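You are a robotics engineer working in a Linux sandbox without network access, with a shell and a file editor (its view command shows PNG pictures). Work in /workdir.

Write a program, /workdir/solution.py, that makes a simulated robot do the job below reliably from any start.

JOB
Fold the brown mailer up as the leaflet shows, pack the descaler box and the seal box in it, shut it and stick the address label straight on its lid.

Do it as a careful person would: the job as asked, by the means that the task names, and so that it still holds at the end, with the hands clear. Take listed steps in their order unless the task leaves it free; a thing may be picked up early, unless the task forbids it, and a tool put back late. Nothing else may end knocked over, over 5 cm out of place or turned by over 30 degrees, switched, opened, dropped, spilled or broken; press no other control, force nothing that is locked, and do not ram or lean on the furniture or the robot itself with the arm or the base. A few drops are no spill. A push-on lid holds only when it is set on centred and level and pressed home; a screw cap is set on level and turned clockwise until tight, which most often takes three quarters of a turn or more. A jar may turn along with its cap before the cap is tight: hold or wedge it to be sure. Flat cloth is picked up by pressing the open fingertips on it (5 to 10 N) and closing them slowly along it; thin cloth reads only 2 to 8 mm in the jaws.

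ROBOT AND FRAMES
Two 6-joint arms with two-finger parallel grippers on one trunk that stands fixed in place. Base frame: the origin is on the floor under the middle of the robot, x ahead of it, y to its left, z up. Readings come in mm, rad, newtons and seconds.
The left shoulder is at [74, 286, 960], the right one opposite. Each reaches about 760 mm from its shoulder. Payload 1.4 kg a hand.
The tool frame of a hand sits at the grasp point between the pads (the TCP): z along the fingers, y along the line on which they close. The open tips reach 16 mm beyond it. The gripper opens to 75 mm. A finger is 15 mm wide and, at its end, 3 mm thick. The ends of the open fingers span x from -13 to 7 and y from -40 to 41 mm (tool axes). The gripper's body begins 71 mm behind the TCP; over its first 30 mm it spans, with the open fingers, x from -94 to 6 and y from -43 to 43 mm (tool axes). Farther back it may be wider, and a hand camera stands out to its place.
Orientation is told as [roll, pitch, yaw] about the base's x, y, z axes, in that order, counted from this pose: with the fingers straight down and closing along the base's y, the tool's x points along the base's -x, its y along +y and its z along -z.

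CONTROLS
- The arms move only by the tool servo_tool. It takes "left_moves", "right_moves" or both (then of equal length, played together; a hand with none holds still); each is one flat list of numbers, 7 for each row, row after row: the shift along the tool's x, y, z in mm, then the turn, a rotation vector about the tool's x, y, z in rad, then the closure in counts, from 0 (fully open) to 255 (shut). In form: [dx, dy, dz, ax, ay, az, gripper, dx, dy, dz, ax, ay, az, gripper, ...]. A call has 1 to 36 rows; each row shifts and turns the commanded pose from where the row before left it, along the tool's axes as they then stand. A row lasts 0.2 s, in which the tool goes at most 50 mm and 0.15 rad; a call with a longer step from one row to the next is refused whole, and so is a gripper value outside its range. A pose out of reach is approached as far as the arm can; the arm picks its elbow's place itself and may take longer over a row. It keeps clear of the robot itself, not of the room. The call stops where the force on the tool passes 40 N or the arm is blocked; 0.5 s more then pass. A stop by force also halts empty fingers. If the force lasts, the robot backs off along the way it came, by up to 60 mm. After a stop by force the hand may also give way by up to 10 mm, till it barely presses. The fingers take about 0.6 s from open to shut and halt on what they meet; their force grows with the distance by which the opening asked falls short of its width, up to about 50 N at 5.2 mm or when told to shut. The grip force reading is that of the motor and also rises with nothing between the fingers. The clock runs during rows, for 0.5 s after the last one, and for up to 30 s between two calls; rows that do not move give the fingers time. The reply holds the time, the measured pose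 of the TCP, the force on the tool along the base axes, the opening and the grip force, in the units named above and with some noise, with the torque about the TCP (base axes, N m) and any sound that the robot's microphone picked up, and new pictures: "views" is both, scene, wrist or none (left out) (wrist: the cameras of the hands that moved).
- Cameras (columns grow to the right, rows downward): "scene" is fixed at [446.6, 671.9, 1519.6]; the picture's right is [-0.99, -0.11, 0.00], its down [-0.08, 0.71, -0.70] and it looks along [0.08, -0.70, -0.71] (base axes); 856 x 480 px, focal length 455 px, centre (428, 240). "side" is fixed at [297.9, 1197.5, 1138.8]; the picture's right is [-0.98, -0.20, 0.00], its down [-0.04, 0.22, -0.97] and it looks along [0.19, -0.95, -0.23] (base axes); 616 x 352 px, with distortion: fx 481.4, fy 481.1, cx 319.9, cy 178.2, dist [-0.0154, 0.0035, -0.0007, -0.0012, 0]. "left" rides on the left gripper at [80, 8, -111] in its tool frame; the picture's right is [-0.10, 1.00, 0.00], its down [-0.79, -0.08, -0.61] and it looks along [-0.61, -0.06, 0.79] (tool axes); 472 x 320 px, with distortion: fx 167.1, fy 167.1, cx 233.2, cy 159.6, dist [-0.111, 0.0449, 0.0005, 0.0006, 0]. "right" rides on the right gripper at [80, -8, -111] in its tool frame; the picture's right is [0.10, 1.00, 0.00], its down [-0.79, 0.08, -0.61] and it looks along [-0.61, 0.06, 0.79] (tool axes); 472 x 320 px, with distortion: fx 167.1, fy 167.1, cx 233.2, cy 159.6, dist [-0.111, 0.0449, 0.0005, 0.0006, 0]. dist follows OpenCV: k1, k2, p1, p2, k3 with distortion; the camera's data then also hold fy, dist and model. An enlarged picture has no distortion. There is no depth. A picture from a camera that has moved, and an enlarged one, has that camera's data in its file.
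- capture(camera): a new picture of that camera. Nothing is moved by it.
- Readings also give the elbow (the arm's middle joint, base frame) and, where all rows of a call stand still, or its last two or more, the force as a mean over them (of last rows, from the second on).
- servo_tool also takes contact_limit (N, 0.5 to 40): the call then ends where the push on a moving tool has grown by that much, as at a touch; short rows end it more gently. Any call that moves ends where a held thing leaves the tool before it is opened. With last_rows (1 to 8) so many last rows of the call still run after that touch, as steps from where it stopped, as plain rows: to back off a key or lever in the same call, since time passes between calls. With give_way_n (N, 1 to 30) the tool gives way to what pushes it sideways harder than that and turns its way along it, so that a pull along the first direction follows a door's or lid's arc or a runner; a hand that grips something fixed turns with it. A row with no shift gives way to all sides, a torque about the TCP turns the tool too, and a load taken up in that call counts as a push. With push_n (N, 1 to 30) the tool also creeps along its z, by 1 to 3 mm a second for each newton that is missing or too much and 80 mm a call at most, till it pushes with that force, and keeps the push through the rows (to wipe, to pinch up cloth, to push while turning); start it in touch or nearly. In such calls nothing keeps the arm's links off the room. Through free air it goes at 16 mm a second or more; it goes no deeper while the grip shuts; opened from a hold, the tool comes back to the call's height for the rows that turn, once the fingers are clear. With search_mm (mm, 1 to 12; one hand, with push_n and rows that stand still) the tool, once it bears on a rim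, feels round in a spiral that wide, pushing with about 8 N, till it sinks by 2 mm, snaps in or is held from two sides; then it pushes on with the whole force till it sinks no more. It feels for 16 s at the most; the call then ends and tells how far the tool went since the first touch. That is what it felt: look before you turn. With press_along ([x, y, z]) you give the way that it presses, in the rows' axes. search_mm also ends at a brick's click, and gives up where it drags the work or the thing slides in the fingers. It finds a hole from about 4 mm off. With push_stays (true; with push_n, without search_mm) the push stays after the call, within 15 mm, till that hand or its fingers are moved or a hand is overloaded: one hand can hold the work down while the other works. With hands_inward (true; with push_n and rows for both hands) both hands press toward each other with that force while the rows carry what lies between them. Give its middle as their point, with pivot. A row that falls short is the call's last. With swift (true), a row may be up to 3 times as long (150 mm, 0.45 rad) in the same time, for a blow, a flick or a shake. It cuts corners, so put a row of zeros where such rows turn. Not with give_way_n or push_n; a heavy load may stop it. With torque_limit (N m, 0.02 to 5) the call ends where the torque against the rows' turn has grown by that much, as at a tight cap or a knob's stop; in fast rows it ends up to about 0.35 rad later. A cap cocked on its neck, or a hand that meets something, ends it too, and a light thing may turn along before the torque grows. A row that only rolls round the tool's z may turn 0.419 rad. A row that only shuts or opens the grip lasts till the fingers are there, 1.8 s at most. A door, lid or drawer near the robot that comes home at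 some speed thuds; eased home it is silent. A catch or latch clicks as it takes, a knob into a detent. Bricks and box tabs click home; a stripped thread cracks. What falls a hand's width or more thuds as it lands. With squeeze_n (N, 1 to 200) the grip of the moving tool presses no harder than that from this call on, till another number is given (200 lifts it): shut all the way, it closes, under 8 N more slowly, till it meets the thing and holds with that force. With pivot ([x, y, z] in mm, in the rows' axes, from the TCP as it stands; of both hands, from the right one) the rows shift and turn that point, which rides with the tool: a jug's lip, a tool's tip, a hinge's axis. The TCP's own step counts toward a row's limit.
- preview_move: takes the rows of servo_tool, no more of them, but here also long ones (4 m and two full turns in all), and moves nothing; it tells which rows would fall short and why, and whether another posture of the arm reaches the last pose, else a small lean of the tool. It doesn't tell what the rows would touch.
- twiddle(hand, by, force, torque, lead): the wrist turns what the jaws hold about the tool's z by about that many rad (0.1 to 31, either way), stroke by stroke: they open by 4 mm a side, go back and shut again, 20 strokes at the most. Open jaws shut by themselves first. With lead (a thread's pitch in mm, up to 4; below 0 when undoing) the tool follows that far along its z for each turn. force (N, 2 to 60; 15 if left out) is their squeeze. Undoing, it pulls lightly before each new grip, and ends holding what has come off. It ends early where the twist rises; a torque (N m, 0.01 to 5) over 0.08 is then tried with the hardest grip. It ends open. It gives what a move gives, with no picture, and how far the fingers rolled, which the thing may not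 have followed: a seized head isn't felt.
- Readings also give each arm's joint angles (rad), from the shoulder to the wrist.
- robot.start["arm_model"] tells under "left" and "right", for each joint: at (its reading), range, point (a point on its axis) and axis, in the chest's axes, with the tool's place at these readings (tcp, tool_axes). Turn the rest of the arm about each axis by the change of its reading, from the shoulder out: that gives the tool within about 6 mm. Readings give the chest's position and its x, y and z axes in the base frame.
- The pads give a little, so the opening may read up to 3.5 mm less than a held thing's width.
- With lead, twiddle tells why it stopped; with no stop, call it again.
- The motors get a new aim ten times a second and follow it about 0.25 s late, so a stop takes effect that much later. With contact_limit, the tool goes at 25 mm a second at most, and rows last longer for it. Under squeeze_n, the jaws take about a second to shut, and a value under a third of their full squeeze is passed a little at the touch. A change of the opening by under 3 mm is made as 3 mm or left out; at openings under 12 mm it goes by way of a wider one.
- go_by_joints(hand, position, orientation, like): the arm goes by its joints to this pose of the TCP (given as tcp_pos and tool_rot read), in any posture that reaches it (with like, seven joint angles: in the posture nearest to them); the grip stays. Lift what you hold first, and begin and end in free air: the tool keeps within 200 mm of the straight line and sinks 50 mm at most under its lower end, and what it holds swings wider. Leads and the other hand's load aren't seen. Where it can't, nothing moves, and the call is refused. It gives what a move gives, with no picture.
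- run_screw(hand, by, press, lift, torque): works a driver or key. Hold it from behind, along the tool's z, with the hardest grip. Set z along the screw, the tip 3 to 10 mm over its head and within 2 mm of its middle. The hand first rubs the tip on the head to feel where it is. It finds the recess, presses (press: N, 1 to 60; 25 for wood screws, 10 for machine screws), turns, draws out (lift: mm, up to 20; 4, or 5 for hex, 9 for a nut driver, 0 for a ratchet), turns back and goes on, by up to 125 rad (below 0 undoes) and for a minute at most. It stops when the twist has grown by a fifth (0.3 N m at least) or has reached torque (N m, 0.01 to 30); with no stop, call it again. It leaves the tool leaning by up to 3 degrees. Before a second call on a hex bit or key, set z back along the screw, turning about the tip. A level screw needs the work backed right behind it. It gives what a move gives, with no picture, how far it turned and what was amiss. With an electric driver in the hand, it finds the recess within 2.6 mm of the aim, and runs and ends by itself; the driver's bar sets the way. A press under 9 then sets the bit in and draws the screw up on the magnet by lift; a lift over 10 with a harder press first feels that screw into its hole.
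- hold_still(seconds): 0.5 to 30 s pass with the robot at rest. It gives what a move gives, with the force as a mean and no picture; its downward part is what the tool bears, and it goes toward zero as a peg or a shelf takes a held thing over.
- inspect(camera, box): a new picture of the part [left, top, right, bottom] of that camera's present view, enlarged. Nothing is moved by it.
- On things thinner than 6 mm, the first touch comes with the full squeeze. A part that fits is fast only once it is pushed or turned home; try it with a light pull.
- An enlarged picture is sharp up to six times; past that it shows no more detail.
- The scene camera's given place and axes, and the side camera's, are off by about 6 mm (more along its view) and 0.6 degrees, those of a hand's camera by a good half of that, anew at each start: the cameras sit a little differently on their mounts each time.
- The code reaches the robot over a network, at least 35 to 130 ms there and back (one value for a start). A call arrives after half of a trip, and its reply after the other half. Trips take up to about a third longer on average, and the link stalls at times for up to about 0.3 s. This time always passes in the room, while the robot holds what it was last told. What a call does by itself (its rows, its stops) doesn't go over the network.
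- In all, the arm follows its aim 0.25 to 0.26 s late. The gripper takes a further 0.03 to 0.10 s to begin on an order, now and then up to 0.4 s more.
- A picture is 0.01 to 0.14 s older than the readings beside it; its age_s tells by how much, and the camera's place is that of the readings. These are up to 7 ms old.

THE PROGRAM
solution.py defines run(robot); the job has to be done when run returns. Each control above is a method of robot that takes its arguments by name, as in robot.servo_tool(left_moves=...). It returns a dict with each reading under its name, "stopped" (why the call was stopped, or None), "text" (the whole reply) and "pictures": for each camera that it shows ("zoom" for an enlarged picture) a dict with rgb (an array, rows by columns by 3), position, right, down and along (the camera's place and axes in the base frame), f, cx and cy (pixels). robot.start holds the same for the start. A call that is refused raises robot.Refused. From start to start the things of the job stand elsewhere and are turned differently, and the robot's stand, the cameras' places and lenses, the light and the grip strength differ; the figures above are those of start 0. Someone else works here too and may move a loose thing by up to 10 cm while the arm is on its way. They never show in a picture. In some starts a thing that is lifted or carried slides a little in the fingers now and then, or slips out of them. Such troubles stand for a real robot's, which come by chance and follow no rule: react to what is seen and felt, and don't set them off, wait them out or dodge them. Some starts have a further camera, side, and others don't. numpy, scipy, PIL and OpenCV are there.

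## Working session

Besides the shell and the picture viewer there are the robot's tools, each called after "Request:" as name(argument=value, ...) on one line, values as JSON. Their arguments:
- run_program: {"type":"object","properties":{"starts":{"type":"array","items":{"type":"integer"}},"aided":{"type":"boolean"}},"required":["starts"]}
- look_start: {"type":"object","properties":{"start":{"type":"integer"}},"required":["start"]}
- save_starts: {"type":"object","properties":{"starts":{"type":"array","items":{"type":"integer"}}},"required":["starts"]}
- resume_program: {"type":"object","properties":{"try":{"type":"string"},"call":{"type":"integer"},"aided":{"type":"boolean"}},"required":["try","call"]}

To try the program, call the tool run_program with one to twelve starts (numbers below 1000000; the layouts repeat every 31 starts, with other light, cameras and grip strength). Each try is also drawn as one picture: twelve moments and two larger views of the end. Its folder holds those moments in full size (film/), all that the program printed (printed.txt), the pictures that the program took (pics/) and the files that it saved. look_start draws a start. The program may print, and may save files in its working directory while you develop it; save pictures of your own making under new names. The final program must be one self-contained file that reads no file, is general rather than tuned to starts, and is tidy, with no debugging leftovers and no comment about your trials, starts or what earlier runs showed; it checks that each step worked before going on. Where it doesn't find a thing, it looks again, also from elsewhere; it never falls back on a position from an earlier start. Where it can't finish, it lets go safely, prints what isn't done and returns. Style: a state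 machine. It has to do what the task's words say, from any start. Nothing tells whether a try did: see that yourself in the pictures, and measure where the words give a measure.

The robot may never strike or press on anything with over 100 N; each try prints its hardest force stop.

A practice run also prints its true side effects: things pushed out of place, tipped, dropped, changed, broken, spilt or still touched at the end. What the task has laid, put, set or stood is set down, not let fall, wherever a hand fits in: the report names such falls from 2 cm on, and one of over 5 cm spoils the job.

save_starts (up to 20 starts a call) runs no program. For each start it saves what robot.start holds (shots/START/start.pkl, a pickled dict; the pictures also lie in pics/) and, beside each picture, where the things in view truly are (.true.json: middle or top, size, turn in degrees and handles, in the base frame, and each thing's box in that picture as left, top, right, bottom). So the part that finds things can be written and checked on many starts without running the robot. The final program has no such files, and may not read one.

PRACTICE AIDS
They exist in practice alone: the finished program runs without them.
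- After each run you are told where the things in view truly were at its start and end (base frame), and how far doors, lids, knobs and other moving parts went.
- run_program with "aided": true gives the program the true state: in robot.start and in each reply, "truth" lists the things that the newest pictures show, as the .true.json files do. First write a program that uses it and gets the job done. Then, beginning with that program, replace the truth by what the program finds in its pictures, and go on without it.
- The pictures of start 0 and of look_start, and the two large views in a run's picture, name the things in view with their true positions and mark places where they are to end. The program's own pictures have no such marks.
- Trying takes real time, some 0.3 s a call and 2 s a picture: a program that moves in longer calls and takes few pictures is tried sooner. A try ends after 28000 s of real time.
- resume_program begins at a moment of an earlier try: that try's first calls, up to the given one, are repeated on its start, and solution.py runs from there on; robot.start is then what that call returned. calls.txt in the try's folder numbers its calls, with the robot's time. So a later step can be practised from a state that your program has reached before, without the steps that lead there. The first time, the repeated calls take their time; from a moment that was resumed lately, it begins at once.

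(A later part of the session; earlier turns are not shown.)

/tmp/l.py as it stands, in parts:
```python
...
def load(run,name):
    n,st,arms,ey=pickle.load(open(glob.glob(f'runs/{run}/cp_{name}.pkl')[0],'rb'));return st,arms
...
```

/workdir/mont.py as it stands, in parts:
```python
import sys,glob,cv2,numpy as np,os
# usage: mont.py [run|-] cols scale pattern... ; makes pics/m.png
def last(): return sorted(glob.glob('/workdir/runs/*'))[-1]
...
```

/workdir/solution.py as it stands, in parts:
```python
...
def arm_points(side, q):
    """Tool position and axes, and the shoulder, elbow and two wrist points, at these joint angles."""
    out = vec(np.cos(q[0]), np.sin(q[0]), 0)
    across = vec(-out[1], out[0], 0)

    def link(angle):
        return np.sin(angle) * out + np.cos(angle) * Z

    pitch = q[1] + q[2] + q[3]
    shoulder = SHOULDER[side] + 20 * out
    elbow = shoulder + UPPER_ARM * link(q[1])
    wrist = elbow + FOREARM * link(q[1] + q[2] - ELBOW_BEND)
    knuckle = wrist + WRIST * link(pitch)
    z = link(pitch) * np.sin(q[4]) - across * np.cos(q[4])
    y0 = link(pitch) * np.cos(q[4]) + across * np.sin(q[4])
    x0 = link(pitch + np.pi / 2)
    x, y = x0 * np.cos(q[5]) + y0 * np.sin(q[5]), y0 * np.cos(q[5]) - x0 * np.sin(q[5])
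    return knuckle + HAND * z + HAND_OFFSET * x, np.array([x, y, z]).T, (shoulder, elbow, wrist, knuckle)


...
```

Request:
run_program(starts=[169,170,171,172,173,174,175,176,182,191,212,220])

```text
start 169: the program ran to its end; ended at 1400 s after 875 calls; force stops 0; side effects: none; picture: runs/137_start169/film.png
truly, at the start (base frame, mm): brown mailer middle [419.0, 181.0, 741.0], turned -73.0 degrees; descaler box middle [482.0, -337.0, 762.0], turned -52.0 degrees; brown mailer inside top [423.0, 182.0, 743.0], turned -73.0 degrees; seal box middle [549.0, -285.0, 761.0], turned -52.0 degrees; address label middle [626.0, -225.0, 827.0], turned -52.0 degrees; brown mailer right front ear middle [367.0, 37.0, 741.0], turned to -0.0 degrees (shut 90.0, open 0.0); brown mailer front wall middle [330.0, 154.0, 741.0], turned to 0.0 degrees (shut 90.0, open 0.0); brown mailer right outer wall middle [457.0, 56.0, 741.0], turned to 0.0 degrees (shut 90.0, open 0.0); brown mailer left front ear middle [296.0, 272.0, 741.0], turned to -0.0 degrees (shut 90.0, open 0.0); brown mailer right wall top middle [467.0, 23.0, 741.0], turned to 0.0 degrees (shut 90.0, open 0.0); brown mailer right inner wall middle [477.0, -10.0, 741.0], turned to 0.0 degrees (shut 90.0, open 0.0); brown mailer left outer wall middle [381.0, 305.0, 741.0], turned to 0.0 degrees (shut 90.0, open 0.0); brown mailer right back ear middle [542.0, 90.0, 741.0], turned to 0.0 degrees (shut 90.0, open 0.0); brown mailer back wall middle [508.0, 208.0, 741.0], turned to -0.0 degrees (shut 90.0, open 0.0); brown mailer left wall top middle [371.0, 339.0, 741.0], turned to 0.0 degrees (shut 90.0, open 0.0); brown mailer left inner wall middle [361.0, 372.0, 741.0], turned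 to 0.0 degrees (shut 90.0, open 0.0)
truly, at the end (base frame, mm): brown mailer middle [348.0, 199.0, 741.0], turned -86.0 degrees; descaler box middle [360.0, 209.0, 753.0], turned 5.0 degrees; brown mailer inside top [352.0, 200.0, 743.0], turned -86.0 degrees; seal box middle [373.0, 157.0, 752.0], turned 4.0 degrees; address label middle [355.0, 186.0, 804.0], turned -87.0 degrees; brown mailer left wall top middle [341.0, 294.0, 805.0], turned to 81.4 degrees (shut 90.0, open 0.0); brown mailer left front ear middle [307.0, 292.0, 772.0], turned to 89.5 degrees (shut 90.0, open 0.0); brown mailer left outer wall middle [341.0, 298.0, 773.0], turned to 89.6 degrees (shut 90.0, open 0.0); brown mailer left inner wall middle [342.0, 291.0, 775.0], turned to 97.9 degrees (shut 90.0, open 0.0); brown mailer left lid wing middle [342.0, 286.0, 779.0], turned to 90.4 degrees (shut 90.0, open 0.0); brown mailer left back ear middle [375.0, 296.0, 771.0], turned to 89.6 degrees (shut 90.0, open 0.0)
truly, parts that move: brown mailer right front ear turns from 90 (shut) to 0 (open) degrees: -0 at the start, -2.8 to 150.3 on the way, 89.6 at the end; brown mailer front wall turns from 90 (shut) to 0 (open) degrees: 0 at the start, 0 to 136.1 on the way, 89.3 at the end; brown mailer right outer wall turns from 90 (shut) to 0 (open) degrees: 0 at the start, 0 to 90.4 on the way, 89.7 at the end; brown mailer left front ear turns from 90 (shut) to 0 (open) degrees: -0 at the start, -2.8 to 151.2 on the way, 89.5 at the end; brown mailer right wall top turns from 90 (shut) to 0 (open) degrees: 0 at the start, 0 to 80.8 on the way, 78.5 at the end; brown mailer right inner wall turns from 90 (shut) to 0 (open) degrees: 0 at the start, -4.2 to 111.7 on the way, 100.8 at the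 end; brown mailer left outer wall turns from 90 (shut) to 0 (open) degrees: 0 at the start, 0 to 90.4 on the way, 89.6 at the end; brown mailer right back ear turns from 90 (shut) to 0 (open) degrees: 0 at the start, -78.8 to 149.2 on the way, 89.6 at the end

start 170: the program ran to its end; ended at 1474 s after 912 calls; force stops 0; side effects: none; picture: runs/137_start170/film.png
truly, at the start (base frame, mm): brown mailer middle [311.0, 161.0, 741.0], turned -73.0 degrees; descaler box middle [367.0, -230.0, 762.0], turned 162.0 degrees; brown mailer inside top [315.0, 163.0, 743.0], turned -73.0 degrees; seal box middle [341.0, -311.0, 761.0], turned 162.0 degrees; address label middle [311.0, -404.0, 827.0], turned 162.0 degrees; service pack board middle [332.0, -340.0, 746.0], turned 162.0 degrees; label feeder middle [300.0, -441.0, 789.0], turned 162.0 degrees; brown mailer right front ear middle [260.0, 17.0, 741.0], turned to -0.0 degrees (shut 90.0, open 0.0); brown mailer front wall middle [222.0, 134.0, 741.0], turned to 0.0 degrees (shut 90.0, open 0.0); brown mailer right outer wall middle [349.0, 37.0, 741.0], turned to 0.0 degrees (shut 90.0, open 0.0); brown mailer right wall top middle [360.0, 4.0, 741.0], turned to 0.0 degrees (shut 90.0, open 0.0); brown mailer right inner wall middle [370.0, -29.0, 741.0], turned to 0.0 degrees (shut 90.0, open 0.0); brown mailer right back ear middle [435.0, 72.0, 741.0], turned to 0.0 degrees (shut 90.0, open 0.0); brown mailer back wall middle [400.0, 189.0, 741.0], turned to -0.0 degrees (shut 90.0, open 0.0); brown mailer left front ear middle [187.0, 251.0, 741.0], turned to -0.0 degrees (shut 90.0, open 0.0); brown mailer left outer wall middle [272.0, 286.0, 741.0], turned to 0.0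 degrees (shut 90.0, open 0.0)
truly, at the end (base frame, mm): brown mailer middle [371.0, 200.0, 741.0], turned -87.0 degrees; descaler box middle [384.0, 234.0, 753.0], turned -176.0 degrees; brown mailer inside top [375.0, 200.0, 743.0], turned -87.0 degrees; address label middle [377.0, 187.0, 804.0], turned -87.0 degrees; label feeder middle [300.0, -440.0, 789.0], turned 162.0 degrees; service pack board middle [332.0, -340.0, 746.0], turned 162.0 degrees; brown mailer left front ear middle [332.0, 293.0, 772.0], turned to 89.5 degrees (shut 90.0, open 0.0)
truly, parts that move: brown mailer right front ear turns from 90 (shut) to 0 (open) degrees: -0 at the start, -3.2 to 155.4 on the way, 89.5 at the end; brown mailer front wall turns from 90 (shut) to 0 (open) degrees: 0 at the start, 0 to 136.4 on the way, 89.3 at the end; brown mailer right outer wall turns from 90 (shut) to 0 (open) degrees: 0 at the start, 0 to 90.4 on the way, 89.6 at the end; brown mailer right wall top turns from 90 (shut) to 0 (open) degrees: 0 at the start, 0 to 99.1 on the way, 83.4 at the end; brown mailer right inner wall turns from 90 (shut) to 0 (open) degrees: 0 at the start, 0 to 110.3 on the way, 95.9 at the end; brown mailer right back ear turns from 90 (shut) to 0 (open) degrees: 0 at the start, -78.8 to 147.5 on the way, 89.6 at the end; brown mailer back wall turns from 90 (shut) to 0 (open) degrees: -0 at the start, -0 to 163 on the way, 91.1 at the end; brown mailer left front ear turns from 90 (shut) to 0 (open) degrees: -0 at the start, -3.2 to 151.3 on the way, 89.5 at the end

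start 171: the program ran to its end; ended at 1424 s after 876 calls; force stops 0; side effects: none; picture: runs/137_start171/film.png
truly, at the start (base frame, mm): brown mailer middle [317.0, 150.0, 741.0], turned -120.0 degrees; descaler box middle [503.0, -287.0, 762.0], turned 106.0 degrees; brown mailer inside top [320.0, 148.0, 743.0], turned -120.0 degrees; seal box middle [421.0, -310.0, 761.0], turned 106.0 degrees; address label middle [327.0, -337.0, 827.0], turned 106.0 degrees; brown mailer right outer wall middle [251.0, 38.0, 741.0], turned to 0.0 degrees (shut 90.0, open 0.0); brown mailer right wall top middle [233.0, 8.0, 741.0], turned to 0.0 degrees (shut 90.0, open 0.0); brown mailer right front ear middle [176.0, 91.0, 741.0], turned to -0.0 degrees (shut 90.0, open 0.0); brown mailer right back ear middle [334.0, -2.0, 741.0], turned to 0.0 degrees (shut 90.0, open 0.0); brown mailer right inner wall middle [216.0, -22.0, 741.0], turned to 0.0 degrees (shut 90.0, open 0.0); brown mailer front wall middle [236.0, 197.0, 741.0], turned to 0.0 degrees (shut 90.0, open 0.0); brown mailer back wall middle [397.0, 103.0, 741.0], turned to -0.0 degrees (shut 90.0, open 0.0); label feeder middle [290.0, -348.0, 789.0], turned 106.0 degrees; brown mailer right lid wing middle [421.0, -39.0, 741.0], turned to 0.0 degrees (shut 90.0, open 0.0); brown mailer lid middle [476.0, 57.0, 741.0], turned to 0.0 degrees (shut 90.0, open 0.0); brown mailer left outer wall middle [382.0, 262.0, 741.0], turned to 0.0 degrees (shut 90.0, open 0.0)
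truly, at the end (base frame, mm): brown mailer middle [372.0, 193.0, 741.0], turned -85.0 degrees; descaler box middle [379.0, 224.0, 753.0], turned -174.0 degrees; brown mailer inside top [376.0, 193.0, 743.0], turned -85.0 degrees; seal box middle [396.0, 163.0, 752.0], turned -175.0 degrees; address label middle [371.0, 184.0, 804.0], turned 95.0 degrees; label feeder middle [290.0, -348.0, 789.0], turned 106.0 degrees; service pack board middle [392.0, -319.0, 746.0], turned 106.0 degrees
truly, parts that move: brown mailer right outer wall turns from 90 (shut) to 0 (open) degrees: 0 at the start, 0 to 90.4 on the way, 89.6 at the end; brown mailer right wall top turns from 90 (shut) to 0 (open) degrees: 0 at the start, 0 to 99 on the way, 89.2 at the end; brown mailer right front ear turns from 90 (shut) to 0 (open) degrees: -0 at the start, -4.4 to 153.7 on the way, 89.5 at the end; brown mailer right back ear turns from 90 (shut) to 0 (open) degrees: 0 at the start, -75.8 to 149.9 on the way, 89.6 at the end; brown mailer right inner wall turns from 90 (shut) to 0 (open) degrees: 0 at the start, 0 to 106.5 on the way, 90.2 at the end; brown mailer front wall turns from 90 (shut) to 0 (open) degrees: 0 at the start, 0 to 137.2 on the way, 89.3 at the end; brown mailer back wall turns from 90 (shut) to 0 (open) degrees: -0 at the start, -0 to 162.4 on the way, 91.1 at the end; brown mailer right lid wing turns from 90 (shut) to 0 (open) degrees: 0 at the start, -1.2 to 172 on the way, 90.5 at the end

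start 172: the program ran to its end; ended at 1437 s after 892 calls; force stops 0; side effects: none; picture: runs/137_start172/film.png
truly, at the start (base frame, mm): brown mailer middle [316.0, 205.0, 741.0], turned -138.0 degrees; descaler box middle [379.0, -149.0, 762.0], turned -100.0 degrees; brown mailer inside top [319.0, 202.0, 743.0], turned -138.0 degrees; seal box middle [463.0, -163.0, 761.0], turned -100.0 degrees; address label middle [559.0, -179.0, 827.0], turned -100.0 degrees; brown mailer back wall middle [379.0, 136.0, 741.0], turned to -0.0 degrees (shut 90.0, open 0.0); brown mailer right outer wall middle [220.0, 118.0, 741.0], turned to 0.0 degrees (shut 90.0, open 0.0); brown mailer right back ear middle [287.0, 55.0, 741.0], turned to 0.0 degrees (shut 90.0, open 0.0); brown mailer right wall top middle [194.0, 95.0, 741.0], turned to 0.0 degrees (shut 90.0, open 0.0); brown mailer front wall middle [254.0, 274.0, 741.0], turned to 0.0 degrees (shut 90.0, open 0.0); brown mailer right front ear middle [164.0, 191.0, 741.0], turned to -0.0 degrees (shut 90.0, open 0.0); brown mailer right inner wall middle [168.0, 72.0, 741.0], turned to 0.0 degrees (shut 90.0, open 0.0); brown mailer lid middle [440.0, 68.0, 741.0], turned to 0.0 degrees (shut 90.0, open 0.0); brown mailer right lid wing middle [359.0, -6.0, 741.0], turned to 0.0 degrees (shut 90.0, open 0.0); brown mailer left back ear middle [468.0, 219.0, 741.0], turned to 0.0 degrees (shut 90.0, open 0.0); brown mailer left outer wall middle [413.0, 292.0, 741.0], turned to 0.0 degrees (shut 90.0, open 0.0)
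truly, at the end (base frame, mm): brown mailer middle [369.0, 197.0, 741.0], turned -86.0 degrees; descaler box middle [377.0, 228.0, 753.0], turned -175.0 degrees; brown mailer inside top [373.0, 198.0, 743.0], turned -86.0 degrees; seal box middle [393.0, 164.0, 752.0], turned -176.0 degrees; address label middle [374.0, 183.0, 804.0], turned -84.0 degrees
truly, parts that move: brown mailer back wall turns from 90 (shut) to 0 (open) degrees: -0 at the start, -0 to 163.2 on the way, 91.1 at the end; brown mailer right outer wall turns from 90 (shut) to 0 (open) degrees: 0 at the start, -0.6 to 90.4 on the way, 89.6 at the end; brown mailer right back ear turns from 90 (shut) to 0 (open) degrees: 0 at the start, -78.8 to 144 on the way, 89.6 at the end; brown mailer right wall top turns from 90 (shut) to 0 (open) degrees: 0 at the start, 0 to 99.3 on the way, 84.6 at the end; brown mailer front wall turns from 90 (shut) to 0 (open) degrees: 0 at the start, 0 to 136.2 on the way, 89.3 at the end; brown mailer right front ear turns from 90 (shut) to 0 (open) degrees: -0 at the start, -2.5 to 144.2 on the way, 89.5 at the end; brown mailer right inner wall turns from 90 (shut) to 0 (open) degrees: 0 at the start, -3.9 to 110.3 on the way, 94.7 at the end; brown mailer lid turns from 90 (shut) to 0 (open) degrees: 0 at the start, -40.7 to 91.2 on the way, 91.2 at the end

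start 173: the program ran to its end; ended at 1475 s after 892 calls; force stops 0; side effects: none; picture: runs/137_start173/film.png
truly, at the start (base frame, mm): brown mailer middle [415.0, 218.0, 741.0], turned -47.0 degrees; descaler box middle [577.0, -299.0, 762.0], turned 67.0 degrees; brown mailer inside top [418.0, 221.0, 743.0], turned -47.0 degrees; seal box middle [499.0, -267.0, 761.0], turned 67.0 degrees; address label middle [408.0, -229.0, 827.0], turned 67.0 degrees; brown mailer front wall middle [348.0, 154.0, 741.0], turned to 0.0 degrees (shut 90.0, open 0.0); brown mailer right front ear middle [432.0, 66.0, 741.0], turned to -0.0 degrees (shut 90.0, open 0.0); brown mailer left front ear middle [264.0, 244.0, 741.0], turned to -0.0 degrees (shut 90.0, open 0.0); brown mailer right outer wall middle [504.0, 123.0, 741.0], turned to 0.0 degrees (shut 90.0, open 0.0); brown mailer left outer wall middle [326.0, 312.0, 741.0], turned to 0.0 degrees (shut 90.0, open 0.0); brown mailer right wall top middle [528.0, 98.0, 741.0], turned to 0.0 degrees (shut 90.0, open 0.0); brown mailer left wall top middle [302.0, 338.0, 741.0], turned to 0.0 degrees (shut 90.0, open 0.0); label feeder middle [373.0, -214.0, 789.0], turned 67.0 degrees; brown mailer right inner wall middle [552.0, 73.0, 741.0], turned to 0.0 degrees (shut 90.0, open 0.0); brown mailer back wall middle [483.0, 282.0, 741.0], turned to -0.0 degrees (shut 90.0, open 0.0); brown mailer left inner wall middle [278.0, 363.0, 741.0], turned to 0.0 degrees (shut 90.0, open 0.0)
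truly, at the end (base frame, mm): brown mailer middle [361.0, 205.0, 741.0], turned -84.0 degrees; descaler box middle [365.0, 234.0, 753.0], turned 7.0 degrees; brown mailer inside top [365.0, 205.0, 743.0], turned -84.0 degrees; seal box middle [385.0, 176.0, 752.0], turned 6.0 degrees; address label middle [364.0, 190.0, 804.0], turned 96.0 degrees; label feeder middle [373.0, -214.0, 789.0], turned 67.0 degrees; service pack board middle [471.0, -255.0, 746.0], turned 67.0 degrees
truly, parts that move: brown mailer front wall turns from 90 (shut) to 0 (open) degrees: 0 at the start, 0 to 136.9 on the way, 89.3 at the end; brown mailer right front ear turns from 90 (shut) to 0 (open) degrees: -0 at the start, -4.1 to 153.2 on the way, 89.6 at the end; brown mailer left front ear turns from 90 (shut) to 0 (open) degrees: -0 at the start, -4.1 to 146.5 on the way, 89.5 at the end; brown mailer right outer wall turns from 90 (shut) to 0 (open) degrees: 0 at the start, 0 to 90.4 on the way, 89.7 at the end; brown mailer left outer wall turns from 90 (shut) to 0 (open) degrees: 0 at the start, 0 to 90.4 on the way, 89.6 at the end; brown mailer right wall top turns from 90 (shut) to 0 (open) degrees: 0 at the start, 0 to 80.5 on the way, 77.7 at the end; brown mailer left wall top turns from 90 (shut) to 0 (open) degrees: 0 at the start, 0 to 99 on the way, 83 at the end; brown mailer right inner wall turns from 90 (shut) to 0 (open) degrees: 0 at the start, -0.3 to 111.1 on the way, 101.5 at the end
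Trouble in raising front: the front wall was not lifted

start 174: the program ran to its end; ended at 1637 s after 938 calls; force stops 0; side effects: none; picture: runs/137_start174/film.png
truly, at the start (base frame, mm): brown mailer middle [483.0, 238.0, 741.0], turned -68.0 degrees; descaler box middle [620.0, -222.0, 762.0], turned 57.0 degrees; brown mailer inside top [486.0, 239.0, 743.0], turned -68.0 degrees; seal box middle [549.0, -176.0, 761.0], turned 57.0 degrees; address label middle [466.0, -123.0, 827.0], turned 57.0 degrees; brown mailer front wall middle [397.0, 203.0, 741.0], turned to 0.0 degrees (shut 90.0, open 0.0); brown mailer right front ear middle [443.0, 90.0, 741.0], turned to -0.0 degrees (shut 90.0, open 0.0); brown mailer left front ear middle [352.0, 317.0, 741.0], turned to -0.0 degrees (shut 90.0, open 0.0); brown mailer right outer wall middle [531.0, 117.0, 741.0], turned to 0.0 degrees (shut 90.0, open 0.0); label feeder middle [434.0, -102.0, 789.0], turned 57.0 degrees; brown mailer right wall top middle [544.0, 85.0, 741.0], turned to 0.0 degrees (shut 90.0, open 0.0); brown mailer left outer wall middle [434.0, 358.0, 741.0], turned to 0.0 degrees (shut 90.0, open 0.0); brown mailer right inner wall middle [557.0, 53.0, 741.0], turned to 0.0 degrees (shut 90.0, open 0.0); brown mailer left wall top middle [421.0, 391.0, 741.0], turned to 0.0 degrees (shut 90.0, open 0.0); brown mailer back wall middle [569.0, 273.0, 741.0], turned to -0.0 degrees (shut 90.0, open 0.0); brown mailer left inner wall middle [408.0, 422.0, 741.0], turned to 0.0 degrees (shut 90.0, open 0.0)
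truly, at the end (base frame, mm): brown mailer middle [370.0, 206.0, 741.0], turned -84.0 degrees; descaler box middle [374.0, 236.0, 753.0], turned 8.0 degrees; brown mailer inside top [374.0, 206.0, 743.0], turned -84.0 degrees; seal box middle [391.0, 174.0, 752.0], turned 5.0 degrees; address label middle [366.0, 203.0, 804.0], turned 93.0 degrees; brown mailer left wall top middle [360.0, 300.0, 805.0], turned to 82.3 degrees (shut 90.0, open 0.0); brown mailer left front ear middle [326.0, 297.0, 772.0], turned to 89.5 degrees (shut 90.0, open 0.0); brown mailer left outer wall middle [360.0, 304.0, 773.0], turned to 89.6 degrees (shut 90.0, open 0.0); brown mailer left inner wall middle [360.0, 297.0, 774.0], turned to 97.0 degrees (shut 90.0, open 0.0); brown mailer left lid wing middle [361.0, 291.0, 779.0], turned to 92.4 degrees (shut 90.0, open 0.0); brown mailer left back ear middle [393.0, 304.0, 771.0], turned to 89.6 degrees (shut 90.0, open 0.0); brown mailer lid middle [370.0, 206.0, 802.0], turned to 91.2 degrees (shut 90.0, open 0.0); brown mailer front wall middle [308.0, 199.0, 773.0], turned to 89.4 degrees (shut 90.0, open 0.0); brown mailer tuck flap middle [311.0, 200.0, 772.0], turned to 88.3 degrees (shut 90.0, open 0.0); brown mailer back wall middle [430.0, 212.0, 773.0], turned to 91.0 degrees (shut 90.0, open 0.0)
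truly, parts that move: brown mailer front wall turns from 90 (shut) to 0 (open) degrees: 0 at the start, 0 to 137.1 on the way, 89.4 at the end; brown mailer right front ear turns from 90 (shut) to 0 (open) degrees: -0 at the start, -4.3 to 152.7 on the way, 89.5 at the end; brown mailer left front ear turns from 90 (shut) to 0 (open) degrees: -0 at the start, -4.3 to 149.1 on the way, 89.5 at the end; brown mailer right outer wall turns from 90 (shut) to 0 (open) degrees: 0 at the start, 0 to 90.4 on the way, 89.6 at the end; brown mailer right wall top turns from 90 (shut) to 0 (open) degrees: 0 at the start, 0 to 99.1 on the way, 84.6 at the end; brown mailer left outer wall turns from 90 (shut) to 0 (open) degrees: 0 at the start, -2.6 to 90.4 on the way, 89.6 at the end; brown mailer right inner wall turns from 90 (shut) to 0 (open) degrees: 0 at the start, 0 to 108 on the way, 94.7 at the end; brown mailer left wall top turns from 90 (shut) to 0 (open) degrees: 0 at the start, 0 to 99.1 on the way, 82.3 at the end
Trouble in packing: the seal box lies out of reach
Trouble in packing: the seal box lies out of reach

start 175: the program ran to its end; ended at 1455 s after 885 calls; force stops 0; side effects: none; picture: runs/137_start175/film.png
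truly, at the start (base frame, mm): brown mailer middle [369.0, 276.0, 741.0], turned -90.0 degrees; descaler box middle [405.0, -249.0, 762.0], turned -36.0 degrees; brown mailer inside top [373.0, 276.0, 743.0], turned -90.0 degrees; seal box middle [456.0, -180.0, 761.0], turned -36.0 degrees; address label middle [514.0, -102.0, 827.0], turned -36.0 degrees; brown mailer front wall middle [277.0, 277.0, 741.0], turned to 0.0 degrees (shut 90.0, open 0.0); brown mailer right outer wall middle [369.0, 146.0, 741.0], turned to 0.0 degrees (shut 90.0, open 0.0); brown mailer right front ear middle [277.0, 154.0, 741.0], turned to -0.0 degrees (shut 90.0, open 0.0); brown mailer right wall top middle [369.0, 112.0, 741.0], turned to 0.0 degrees (shut 90.0, open 0.0); brown mailer back wall middle [463.0, 276.0, 741.0], turned to -0.0 degrees (shut 90.0, open 0.0); brown mailer right back ear middle [461.0, 154.0, 741.0], turned to 0.0 degrees (shut 90.0, open 0.0); brown mailer right inner wall middle [368.0, 77.0, 741.0], turned to 0.0 degrees (shut 90.0, open 0.0); brown mailer left front ear middle [278.0, 399.0, 741.0], turned to -0.0 degrees (shut 90.0, open 0.0); brown mailer left outer wall middle [370.0, 406.0, 741.0], turned to 0.0 degrees (shut 90.0, open 0.0); brown mailer left back ear middle [462.0, 398.0, 741.0], turned to 0.0 degrees (shut 90.0, open 0.0); brown mailer left wall top middle [370.0, 441.0, 741.0], turned to 0.0 degrees (shut 90.0, open 0.0)
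truly, at the end (base frame, mm): brown mailer middle [381.0, 197.0, 741.0], turned -88.0 degrees; descaler box middle [389.0, 228.0, 753.0], turned 5.0 degrees; brown mailer inside top [385.0, 198.0, 743.0], turned -88.0 degrees; seal box middle [404.0, 166.0, 752.0], turned 1.0 degrees; address label middle [380.0, 191.0, 804.0], turned 91.0 degrees; brown mailer left wall top middle [377.0, 292.0, 805.0], turned to 81.0 degrees (shut 90.0, open 0.0); brown mailer left front ear middle [343.0, 291.0, 772.0], turned to 89.5 degrees (shut 90.0, open 0.0); brown mailer left outer wall middle [377.0, 296.0, 773.0], turned to 89.6 degrees (shut 90.0, open 0.0); brown mailer left lid wing middle [378.0, 284.0, 779.0], turned to 90.5 degrees (shut 90.0, open 0.0); brown mailer left inner wall middle [377.0, 289.0, 775.0], turned to 98.3 degrees (shut 90.0, open 0.0); brown mailer left back ear middle [410.0, 294.0, 771.0], turned to 89.6 degrees (shut 90.0, open 0.0); brown mailer lid middle [381.0, 197.0, 802.0], turned to 91.1 degrees (shut 90.0, open 0.0); brown mailer front wall middle [319.0, 195.0, 773.0], turned to 89.3 degrees (shut 90.0, open 0.0); brown mailer tuck flap middle [322.0, 195.0, 772.0], turned to 88.5 degrees (shut 90.0, open 0.0); brown mailer back wall middle [442.0, 200.0, 773.0], turned to 91.1 degrees (shut 90.0, open 0.0); brown mailer right wall top middle [384.0, 102.0, 805.0], turned to 77.9 degrees (shut 90.0, open 0.0)
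truly, parts that move: brown mailer front wall turns from 90 (shut) to 0 (open) degrees: 0 at the start, 0 to 138.5 on the way, 89.3 at the end; brown mailer right outer wall turns from 90 (shut) to 0 (open) degrees: 0 at the start, 0 to 90.4 on the way, 89.7 at the end; brown mailer right front ear turns from 90 (shut) to 0 (open) degrees: -0 at the start, -6.8 to 154.1 on the way, 89.6 at the end; brown mailer right wall top turns from 90 (shut) to 0 (open) degrees: 0 at the start, -0.1 to 80.5 on the way, 77.9 at the end; brown mailer back wall turns from 90 (shut) to 0 (open) degrees: -0 at the start, -0 to 161.4 on the way, 91.1 at the end; brown mailer right back ear turns from 90 (shut) to 0 (open) degrees: 0 at the start, -72.3 to 152.9 on the way, 89.6 at the end; brown mailer right inner wall turns from 90 (shut) to 0 (open) degrees: 0 at the start, 0 to 112.7 on the way, 101.3 at the end; brown mailer left front ear turns from 90 (shut) to 0 (open) degrees: -0 at the start, -6.8 to 149.5 on the way, 89.5 at the end
Trouble in folding right wing: the right hand cannot reach [443.  96. 895.]

start 176: the program ran to its end; ended at 1456 s after 894 calls; force stops 0; side effects: none; picture: runs/137_start176/film.png
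truly, at the start (base frame, mm): brown mailer middle [424.0, 218.0, 741.0], turned -41.0 degrees; descaler box middle [653.0, -256.0, 762.0], turned 24.0 degrees; brown mailer inside top [427.0, 221.0, 743.0], turned -41.0 degrees; seal box middle [619.0, -179.0, 761.0], turned 24.0 degrees; address label middle [579.0, -89.0, 827.0], turned 24.0 degrees; brown mailer left front ear middle [272.0, 230.0, 741.0], turned to -0.0 degrees (shut 90.0, open 0.0); brown mailer front wall middle [363.0, 148.0, 741.0], turned to 0.0 degrees (shut 90.0, open 0.0); brown mailer left outer wall middle [327.0, 304.0, 741.0], turned to 0.0 degrees (shut 90.0, open 0.0); brown mailer left wall top middle [301.0, 327.0, 741.0], turned to 0.0 degrees (shut 90.0, open 0.0); brown mailer left inner wall middle [275.0, 349.0, 741.0], turned to 0.0 degrees (shut 90.0, open 0.0); brown mailer right front ear middle [456.0, 68.0, 741.0], turned to -0.0 degrees (shut 90.0, open 0.0); brown mailer left back ear middle [393.0, 367.0, 741.0], turned to 0.0 degrees (shut 90.0, open 0.0); brown mailer back wall middle [486.0, 287.0, 741.0], turned to -0.0 degrees (shut 90.0, open 0.0); brown mailer right outer wall middle [522.0, 132.0, 741.0], turned to 0.0 degrees (shut 90.0, open 0.0); brown mailer right wall top middle [548.0, 108.0, 741.0], turned to 0.0 degrees (shut 90.0, open 0.0); brown mailer right back ear middle [577.0, 205.0, 741.0], turned to 0.0 degrees (shut 90.0, open 0.0)
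truly, at the end (base frame, mm): brown mailer middle [358.0, 197.0, 741.0], turned -85.0 degrees; descaler box middle [365.0, 228.0, 753.0], turned 6.0 degrees; brown mailer inside top [362.0, 197.0, 743.0], turned -85.0 degrees; seal box middle [383.0, 164.0, 752.0], turned 4.0 degrees; address label middle [355.0, 187.0, 804.0], turned 95.0 degrees; brown mailer left wall top middle [351.0, 292.0, 805.0], turned to 82.0 degrees (shut 90.0, open 0.0); brown mailer left front ear middle [317.0, 289.0, 772.0], turned to 89.5 degrees (shut 90.0, open 0.0); brown mailer left outer wall middle [351.0, 295.0, 773.0], turned to 89.6 degrees (shut 90.0, open 0.0); brown mailer left inner wall middle [351.0, 288.0, 774.0], turned to 97.3 degrees (shut 90.0, open 0.0); brown mailer left lid wing middle [352.0, 282.0, 779.0], turned to 92.9 degrees (shut 90.0, open 0.0); brown mailer left back ear middle [384.0, 294.0, 771.0], turned to 89.6 degrees (shut 90.0, open 0.0); brown mailer lid middle [359.0, 197.0, 802.0], turned to 91.2 degrees (shut 90.0, open 0.0); brown mailer front wall middle [297.0, 192.0, 773.0], turned to 89.4 degrees (shut 90.0, open 0.0); brown mailer tuck flap middle [300.0, 192.0, 772.0], turned to 88.4 degrees (shut 90.0, open 0.0); brown mailer back wall middle [419.0, 201.0, 773.0], turned to 91.0 degrees (shut 90.0, open 0.0)
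truly, parts that move: brown mailer left front ear turns from 90 (shut) to 0 (open) degrees: -0 at the start, -0.8 to 152.4 on the way, 89.5 at the end; brown mailer front wall turns from 90 (shut) to 0 (open) degrees: 0 at the start, 0 to 134.4 on the way, 89.4 at the end; brown mailer left outer wall turns from 90 (shut) to 0 (open) degrees: 0 at the start, 0 to 90.4 on the way, 89.6 at the end; brown mailer left wall top turns from 90 (shut) to 0 (open) degrees: 0 at the start, 0 to 99.4 on the way, 82 at the end; brown mailer left inner wall turns from 90 (shut) to 0 (open) degrees: 0 at the start, 0 to 106.5 on the way, 97.3 at the end; brown mailer right front ear turns from 90 (shut) to 0 (open) degrees: -0 at the start, -0.8 to 153.9 on the way, 89.5 at the end; brown mailer left back ear turns from 90 (shut) to 0 (open) degrees: 0 at the start, -78.8 to 153.2 on the way, 89.6 at the end; brown mailer back wall turns from 90 (shut) to 0 (open) degrees: -0 at the start, -0 to 162.9 on the way, 91 at the end

start 182: the program ran to its end; ended at 1509 s after 941 calls; force stops 0; side effects: none; picture: runs/137_start182/film.png
truly, at the start (base frame, mm): brown mailer middle [300.0, 240.0, 741.0], turned -92.0 degrees; descaler box middle [236.0, -182.0, 762.0], turned -74.0 degrees; brown mailer inside top [304.0, 240.0, 743.0], turned -92.0 degrees; seal box middle [318.0, -158.0, 761.0], turned -74.0 degrees; address label middle [412.0, -131.0, 827.0], turned -74.0 degrees; brown mailer right inner wall middle [294.0, 41.0, 741.0], turned to 0.0 degrees (shut 90.0, open 0.0); service pack board middle [347.0, -150.0, 746.0], turned -74.0 degrees; brown mailer right wall top middle [295.0, 75.0, 741.0], turned to 0.0 degrees (shut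 90.0, open 0.0); label feeder middle [449.0, -121.0, 789.0], turned -74.0 degrees; brown mailer right outer wall middle [296.0, 110.0, 741.0], turned to 0.0 degrees (shut 90.0, open 0.0); brown mailer right front ear middle [204.0, 120.0, 741.0], turned to -0.0 degrees (shut 90.0, open 0.0); brown mailer right back ear middle [388.0, 114.0, 741.0], turned to 0.0 degrees (shut 90.0, open 0.0); brown mailer front wall middle [207.0, 243.0, 741.0], turned to 0.0 degrees (shut 90.0, open 0.0); brown mailer back wall middle [393.0, 237.0, 741.0], turned to -0.0 degrees (shut 90.0, open 0.0); brown mailer left outer wall middle [304.0, 370.0, 741.0], turned to 0.0 degrees (shut 90.0, open 0.0); brown mailer left front ear middle [212.0, 365.0, 741.0], turned to -0.0 degrees (shut 90.0, open 0.0)
truly, at the end (base frame, mm): brown mailer middle [383.0, 195.0, 741.0], turned -86.0 degrees; descaler box middle [395.0, 226.0, 753.0], turned -174.0 degrees; brown mailer inside top [387.0, 195.0, 743.0], turned -86.0 degrees; seal box middle [408.0, 166.0, 752.0], turned -176.0 degrees; address label middle [393.0, 187.0, 804.0], turned -85.0 degrees; brown mailer left front ear middle [341.0, 287.0, 772.0], turned to 89.5 degrees (shut 90.0, open 0.0); brown mailer left wall top middle [376.0, 290.0, 805.0], turned to 81.6 degrees (shut 90.0, open 0.0); service pack board middle [347.0, -150.0, 746.0], turned -74.0 degrees
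truly, parts that move: brown mailer right inner wall turns from 90 (shut) to 0 (open) degrees: 0 at the start, -0.1 to 111 on the way, 100.7 at the end; brown mailer right wall top turns from 90 (shut) to 0 (open) degrees: 0 at the start, -0.1 to 81.2 on the way, 78.5 at the end; brown mailer right outer wall turns from 90 (shut) to 0 (open) degrees: 0 at the start, 0 to 90.4 on the way, 89.7 at the end; brown mailer right front ear turns from 90 (shut) to 0 (open) degrees: -0 at the start, -5.1 to 155.7 on the way, 89.6 at the end; brown mailer right back ear turns from 90 (shut) to 0 (open) degrees: 0 at the start, -74.7 to 152.1 on the way, 89.6 at the end; brown mailer front wall turns from 90 (shut) to 0 (open) degrees: 0 at the start, 0 to 137.6 on the way, 89.2 at the end; brown mailer back wall turns from 90 (shut) to 0 (open) degrees: -0 at the start, -0 to 162 on the way, 91.2 at the end; brown mailer left outer wall turns from 90 (shut) to 0 (open) degrees: 0 at the start, -2.5 to 90.4 on the way, 89.6 at the end

start 191: the program ran to its end; ended at 1916 s after 1060 calls; force stops 1, the hardest at 40 N; side effects: none; picture: runs/137_start191/film.png
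truly, at the start (base frame, mm): brown mailer middle [404.0, 169.0, 741.0], turned -79.0 degrees; descaler box middle [674.0, -91.0, 762.0], turned 107.0 degrees; brown mailer inside top [408.0, 170.0, 743.0], turned -79.0 degrees; seal box middle [593.0, -115.0, 761.0], turned 107.0 degrees; address label middle [499.0, -144.0, 827.0], turned 107.0 degrees; brown mailer front wall middle [313.0, 152.0, 741.0], turned to 0.0 degrees (shut 90.0, open 0.0); label feeder middle [462.0, -155.0, 789.0], turned 107.0 degrees; brown mailer left front ear middle [292.0, 272.0, 741.0], turned to -0.0 degrees (shut 90.0, open 0.0); brown mailer left outer wall middle [380.0, 297.0, 741.0], turned to 0.0 degrees (shut 90.0, open 0.0); brown mailer left wall top middle [374.0, 331.0, 741.0], turned to 0.0 degrees (shut 90.0, open 0.0); brown mailer back wall middle [496.0, 186.0, 741.0], turned to -0.0 degrees (shut 90.0, open 0.0); brown mailer left inner wall middle [368.0, 365.0, 741.0], turned to 0.0 degrees (shut 90.0, open 0.0); brown mailer left back ear middle [472.0, 306.0, 741.0], turned to 0.0 degrees (shut 90.0, open 0.0); brown mailer right front ear middle [337.0, 32.0, 741.0], turned to -0.0 degrees (shut 90.0, open 0.0); brown mailer right inner wall middle [441.0, -27.0, 741.0], turned to 0.0 degrees (shut 90.0, open 0.0); brown mailer right outer wall middle [428.0, 41.0, 741.0], turned to 0.0 degrees (shut 90.0, open 0.0)
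truly, at the end (base frame, mm): brown mailer middle [367.0, 200.0, 741.0], turned -88.0 degrees; descaler box middle [380.0, 232.0, 753.0], turned 3.0 degrees; brown mailer inside top [371.0, 200.0, 743.0], turned -88.0 degrees; seal box middle [387.0, 168.0, 752.0], turned 2.0 degrees; address label middle [365.0, 194.0, 804.0], turned 94.0 degrees; brown mailer left wall top middle [363.0, 295.0, 805.0], turned to 81.3 degrees (shut 90.0, open 0.0); brown mailer left front ear middle [328.0, 294.0, 772.0], turned to 89.5 degrees (shut 90.0, open 0.0); brown mailer left outer wall middle [363.0, 299.0, 773.0], turned to 89.6 degrees (shut 90.0, open 0.0); brown mailer left inner wall middle [363.0, 292.0, 775.0], turned to 98.0 degrees (shut 90.0, open 0.0); brown mailer left lid wing middle [364.0, 287.0, 779.0], turned to 90.3 degrees (shut 90.0, open 0.0); brown mailer left back ear middle [396.0, 297.0, 771.0], turned to 89.6 degrees (shut 90.0, open 0.0); brown mailer front wall middle [305.0, 198.0, 773.0], turned to 89.4 degrees (shut 90.0, open 0.0); brown mailer tuck flap middle [308.0, 198.0, 772.0], turned to 88.3 degrees (shut 90.0, open 0.0); brown mailer lid middle [367.0, 200.0, 802.0], turned to 91.3 degrees (shut 90.0, open 0.0)
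truly, parts that move: brown mailer front wall turns from 90 (shut) to 0 (open) degrees: 0 at the start, 0 to 136.6 on the way, 89.4 at the end; brown mailer left front ear turns from 90 (shut) to 0 (open) degrees: -0 at the start, -3.3 to 151.4 on the way, 89.5 at the end; brown mailer left outer wall turns from 90 (shut) to 0 (open) degrees: 0 at the start, 0 to 90.4 on the way, 89.6 at the end; brown mailer left wall top turns from 90 (shut) to 0 (open) degrees: 0 at the start, 0 to 99.3 on the way, 81.3 at the end; brown mailer back wall turns from 90 (shut) to 0 (open) degrees: -0 at the start, -0 to 162.3 on the way, 90.9 at the end; brown mailer left inner wall turns from 90 (shut) to 0 (open) degrees: 0 at the start, 0 to 109 on the way, 98 at the end; brown mailer left back ear turns from 90 (shut) to 0 (open) degrees: 0 at the start, -77 to 153.8 on the way, 89.6 at the end; brown mailer right front ear turns from 90 (shut) to 0 (open) degrees: -0 at the start, -3.3 to 149.2 on the way, 89.5 at the end
Trouble in raising back: the left finger slipped off the edge

start 212: the program ran to its end; ended at 1531 s after 879 calls; force stops 0; side effects: none; picture: runs/137_start212/film.png
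truly, at the start (base frame, mm): brown mailer middle [346.0, 263.0, 741.0], turned -36.0 degrees; descaler box middle [313.0, -269.0, 762.0], turned -20.0 degrees; brown mailer inside top [349.0, 266.0, 743.0], turned -36.0 degrees; seal box middle [342.0, -189.0, 761.0], turned -20.0 degrees; address label middle [375.0, -97.0, 827.0], turned -20.0 degrees; brown mailer front wall middle [291.0, 188.0, 741.0], turned to 0.0 degrees (shut 90.0, open 0.0); label feeder middle [388.0, -61.0, 789.0], turned -20.0 degrees; brown mailer back wall middle [402.0, 338.0, 741.0], turned to -0.0 degrees (shut 90.0, open 0.0); brown mailer left front ear middle [194.0, 262.0, 741.0], turned to -0.0 degrees (shut 90.0, open 0.0); brown mailer right front ear middle [390.0, 117.0, 741.0], turned to -0.0 degrees (shut 90.0, open 0.0); brown mailer left outer wall middle [242.0, 340.0, 741.0], turned to 0.0 degrees (shut 90.0, open 0.0); brown mailer right outer wall middle [451.0, 186.0, 741.0], turned to 0.0 degrees (shut 90.0, open 0.0); brown mailer left wall top middle [214.0, 361.0, 741.0], turned to 0.0 degrees (shut 90.0, open 0.0); brown mailer right wall top middle [479.0, 165.0, 741.0], turned to 0.0 degrees (shut 90.0, open 0.0); brown mailer left back ear middle [303.0, 410.0, 741.0], turned to 0.0 degrees (shut 90.0, open 0.0); brown mailer right back ear middle [499.0, 264.0, 741.0], turned to 0.0 degrees (shut 90.0, open 0.0)
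truly, at the end (base frame, mm): brown mailer middle [367.0, 195.0, 741.0], turned -87.0 degrees; descaler box middle [377.0, 224.0, 753.0], turned 4.0 degrees; brown mailer inside top [371.0, 195.0, 743.0], turned -87.0 degrees; seal box middle [388.0, 162.0, 752.0], turned 1.0 degrees; address label middle [358.0, 186.0, 804.0], turned 91.0 degrees; service pack board middle [352.0, -161.0, 746.0], turned -20.0 degrees
truly, parts that move: brown mailer front wall turns from 90 (shut) to 0 (open) degrees: 0 at the start, 0 to 136.6 on the way, 89.4 at the end; brown mailer back wall turns from 90 (shut) to 0 (open) degrees: -0 at the start, -0 to 162.6 on the way, 91 at the end; brown mailer left front ear turns from 90 (shut) to 0 (open) degrees: -0 at the start, -3.6 to 148.9 on the way, 89.5 at the end; brown mailer right front ear turns from 90 (shut) to 0 (open) degrees: -0 at the start, -3.6 to 149.3 on the way, 89.5 at the end; brown mailer left outer wall turns from 90 (shut) to 0 (open) degrees: 0 at the start, 0 to 90.4 on the way, 89.6 at the end; brown mailer right outer wall turns from 90 (shut) to 0 (open) degrees: 0 at the start, 0 to 90.4 on the way, 89.6 at the end; brown mailer left wall top turns from 90 (shut) to 0 (open) degrees: 0 at the start, 0 to 99.3 on the way, 81 at the end; brown mailer right wall top turns from 90 (shut) to 0 (open) degrees: 0 at the start, 0 to 99 on the way, 86.9 at the end

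start 220: the program ran to its end; ended at 1560 s after 922 calls; force stops 0; side effects: none; picture: runs/137_start220/film.png
truly, at the start (base frame, mm): brown mailer middle [359.0, 215.0, 741.0], turned -51.0 degrees; descaler box middle [651.0, -135.0, 762.0], turned 106.0 degrees; brown mailer inside top [362.0, 217.0, 743.0], turned -51.0 degrees; seal box middle [570.0, -159.0, 761.0], turned 106.0 degrees; address label middle [476.0, -186.0, 827.0], turned 106.0 degrees; brown mailer front wall middle [286.0, 156.0, 741.0], turned to 0.0 degrees (shut 90.0, open 0.0); brown mailer back wall middle [431.0, 273.0, 741.0], turned to -0.0 degrees (shut 90.0, open 0.0); brown mailer left outer wall middle [277.0, 316.0, 741.0], turned to 0.0 degrees (shut 90.0, open 0.0); brown mailer left front ear middle [210.0, 252.0, 741.0], turned to -0.0 degrees (shut 90.0, open 0.0); brown mailer right outer wall middle [440.0, 113.0, 741.0], turned to 0.0 degrees (shut 90.0, open 0.0); brown mailer right front ear middle [364.0, 62.0, 741.0], turned to -0.0 degrees (shut 90.0, open 0.0); brown mailer left wall top middle [255.0, 343.0, 741.0], turned to 0.0 degrees (shut 90.0, open 0.0); brown mailer left back ear middle [353.0, 367.0, 741.0], turned to 0.0 degrees (shut 90.0, open 0.0); brown mailer right back ear middle [507.0, 177.0, 741.0], turned to 0.0 degrees (shut 90.0, open 0.0); brown mailer right wall top middle [462.0, 86.0, 741.0], turned to 0.0 degrees (shut 90.0, open 0.0); brown mailer left inner wall middle [233.0, 370.0, 741.0], turned to 0.0 degrees (shut 90.0, open 0.0)
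truly, at the end (base frame, mm): brown mailer middle [391.0, 204.0, 741.0], turned -85.0 degrees; descaler box middle [401.0, 237.0, 753.0], turned 6.0 degrees; brown mailer inside top [395.0, 205.0, 743.0], turned -85.0 degrees; seal box middle [410.0, 169.0, 752.0], turned -176.0 degrees; address label middle [387.0, 196.0, 804.0], turned 95.0 degrees; brown mailer left wall top middle [383.0, 299.0, 805.0], turned to 81.0 degrees (shut 90.0, open 0.0); brown mailer left front ear middle [349.0, 296.0, 772.0], turned to 89.5 degrees (shut 90.0, open 0.0); brown mailer left outer wall middle [383.0, 302.0, 773.0], turned to 89.6 degrees (shut 90.0, open 0.0); brown mailer left inner wall middle [383.0, 295.0, 775.0], turned to 98.3 degrees (shut 90.0, open 0.0); brown mailer left lid wing middle [384.0, 290.0, 779.0], turned to 92.7 degrees (shut 90.0, open 0.0); label feeder middle [439.0, -196.0, 789.0], turned 106.0 degrees; brown mailer left back ear middle [416.0, 302.0, 771.0], turned to 89.6 degrees (shut 90.0, open 0.0); brown mailer front wall middle [330.0, 199.0, 773.0], turned to 89.2 degrees (shut 90.0, open 0.0); brown mailer tuck flap middle [333.0, 199.0, 772.0], turned to 88.6 degrees (shut 90.0, open 0.0); brown mailer lid middle [392.0, 204.0, 802.0], turned to 91.0 degrees (shut 90.0, open 0.0)
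truly, parts that move: brown mailer front wall turns from 90 (shut) to 0 (open) degrees: 0 at the start, 0 to 136.1 on the way, 89.2 at the end; brown mailer back wall turns from 90 (shut) to 0 (open) degrees: -0 at the start, -0 to 162 on the way, 91.2 at the end; brown mailer left outer wall turns from 90 (shut) to 0 (open) degrees: 0 at the start, 0 to 90.4 on the way, 89.6 at the end; brown mailer left front ear turns from 90 (shut) to 0 (open) degrees: -0 at the start, -2.7 to 151.1 on the way, 89.5 at the end; brown mailer right outer wall turns from 90 (shut) to 0 (open) degrees: 0 at the start, 0 to 90.4 on the way, 89.6 at the end; brown mailer right front ear turns from 90 (shut) to 0 (open) degrees: -0 at the start, -2.7 to 151.8 on the way, 89.5 at the end; brown mailer left wall top turns from 90 (shut) to 0 (open) degrees: 0 at the start, 0 to 99.1 on the way, 81 at the end; brown mailer left back ear turns from 90 (shut) to 0 (open) degrees: 0 at the start, -73.9 to 155.1 on the way, 89.6 at the end
```

```bash
cd /workdir && cmp solution.py old/solution_137.py && cmp solution.py runs/137_start220/solution.py && echo same && python3 - <<'EOF'
import cv2,numpy as np,glob,json
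ends={169:(348,199),170:(371,200),171:(372,193),172:(369,197),173:(361,205),174:(370,206),175:(381,197),176:(358,197),182:(383,195),191:(367,200),212:(367,195),220:(391,204)}
ims=[]
for s,(x,y) in ends.items():
    f=sorted(glob.glob(f'runs/137_start{s}/film/*.png'))[-1];im=cv2.imread(f);h,w=im.shape[:2]
    d=json.load(open(f'runs/137_start{s}/pics/000_scene.json'));H,W=cv2.imread(f'runs/137_start{s}/pics/000_scene.png').shape[:2]
    p=np.array([x,y,780.])-d['position'];z=p@d['along'];k=w/W
    u,v=(d['cx']+d['f']*(p@d['right'])/z)*k,h/2+(d['cy']+d['f']*(p@d['down'])/z-H/2)*k;r=170*d['f']/z*k
    M=np.float32([[150/r,0,150-u*150/r],[0,150/r,150-v*150/r]]);c=cv2.warpAffine(im,M,(300,300),flags=cv2.INTER_CUBIC)
    cv2.putText(c,str(s),(3,16),0,.6,(0,255,255),2);ims.append(c)
cv2.imwrite('pics/m.png',np.vstack([np.hstack(ims[k:k+4]) for k in (0,4,8)]))
EOF
grep -H . runs/137_start*/printed.txt | cut -c1-160; ls runs/137_start170/pics | grep zoom.png | sort -n | tail -14 | tr '\n' ' '
```

```text
same
runs/137_start173/printed.txt:Trouble in raising front: the front wall was not lifted
runs/137_start174/printed.txt:Trouble in packing: the seal box lies out of reach
runs/137_start174/printed.txt:Trouble in packing: the seal box lies out of reach
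runs/137_start175/printed.txt:Trouble in folding right wing: the right hand cannot reach [443.  96. 895.]
runs/137_start191/printed.txt:Trouble in raising back: the left finger slipped off the edge
696_zoom.png 722_zoom.png 755_zoom.png 780_zoom.png 815_zoom.png 820_zoom.png 838_zoom.png 848_zoom.png 859_zoom.png 886_zoom.png 895_zoom.png 909_zoom.png 910_zoom.png 973_zoom.png 
```

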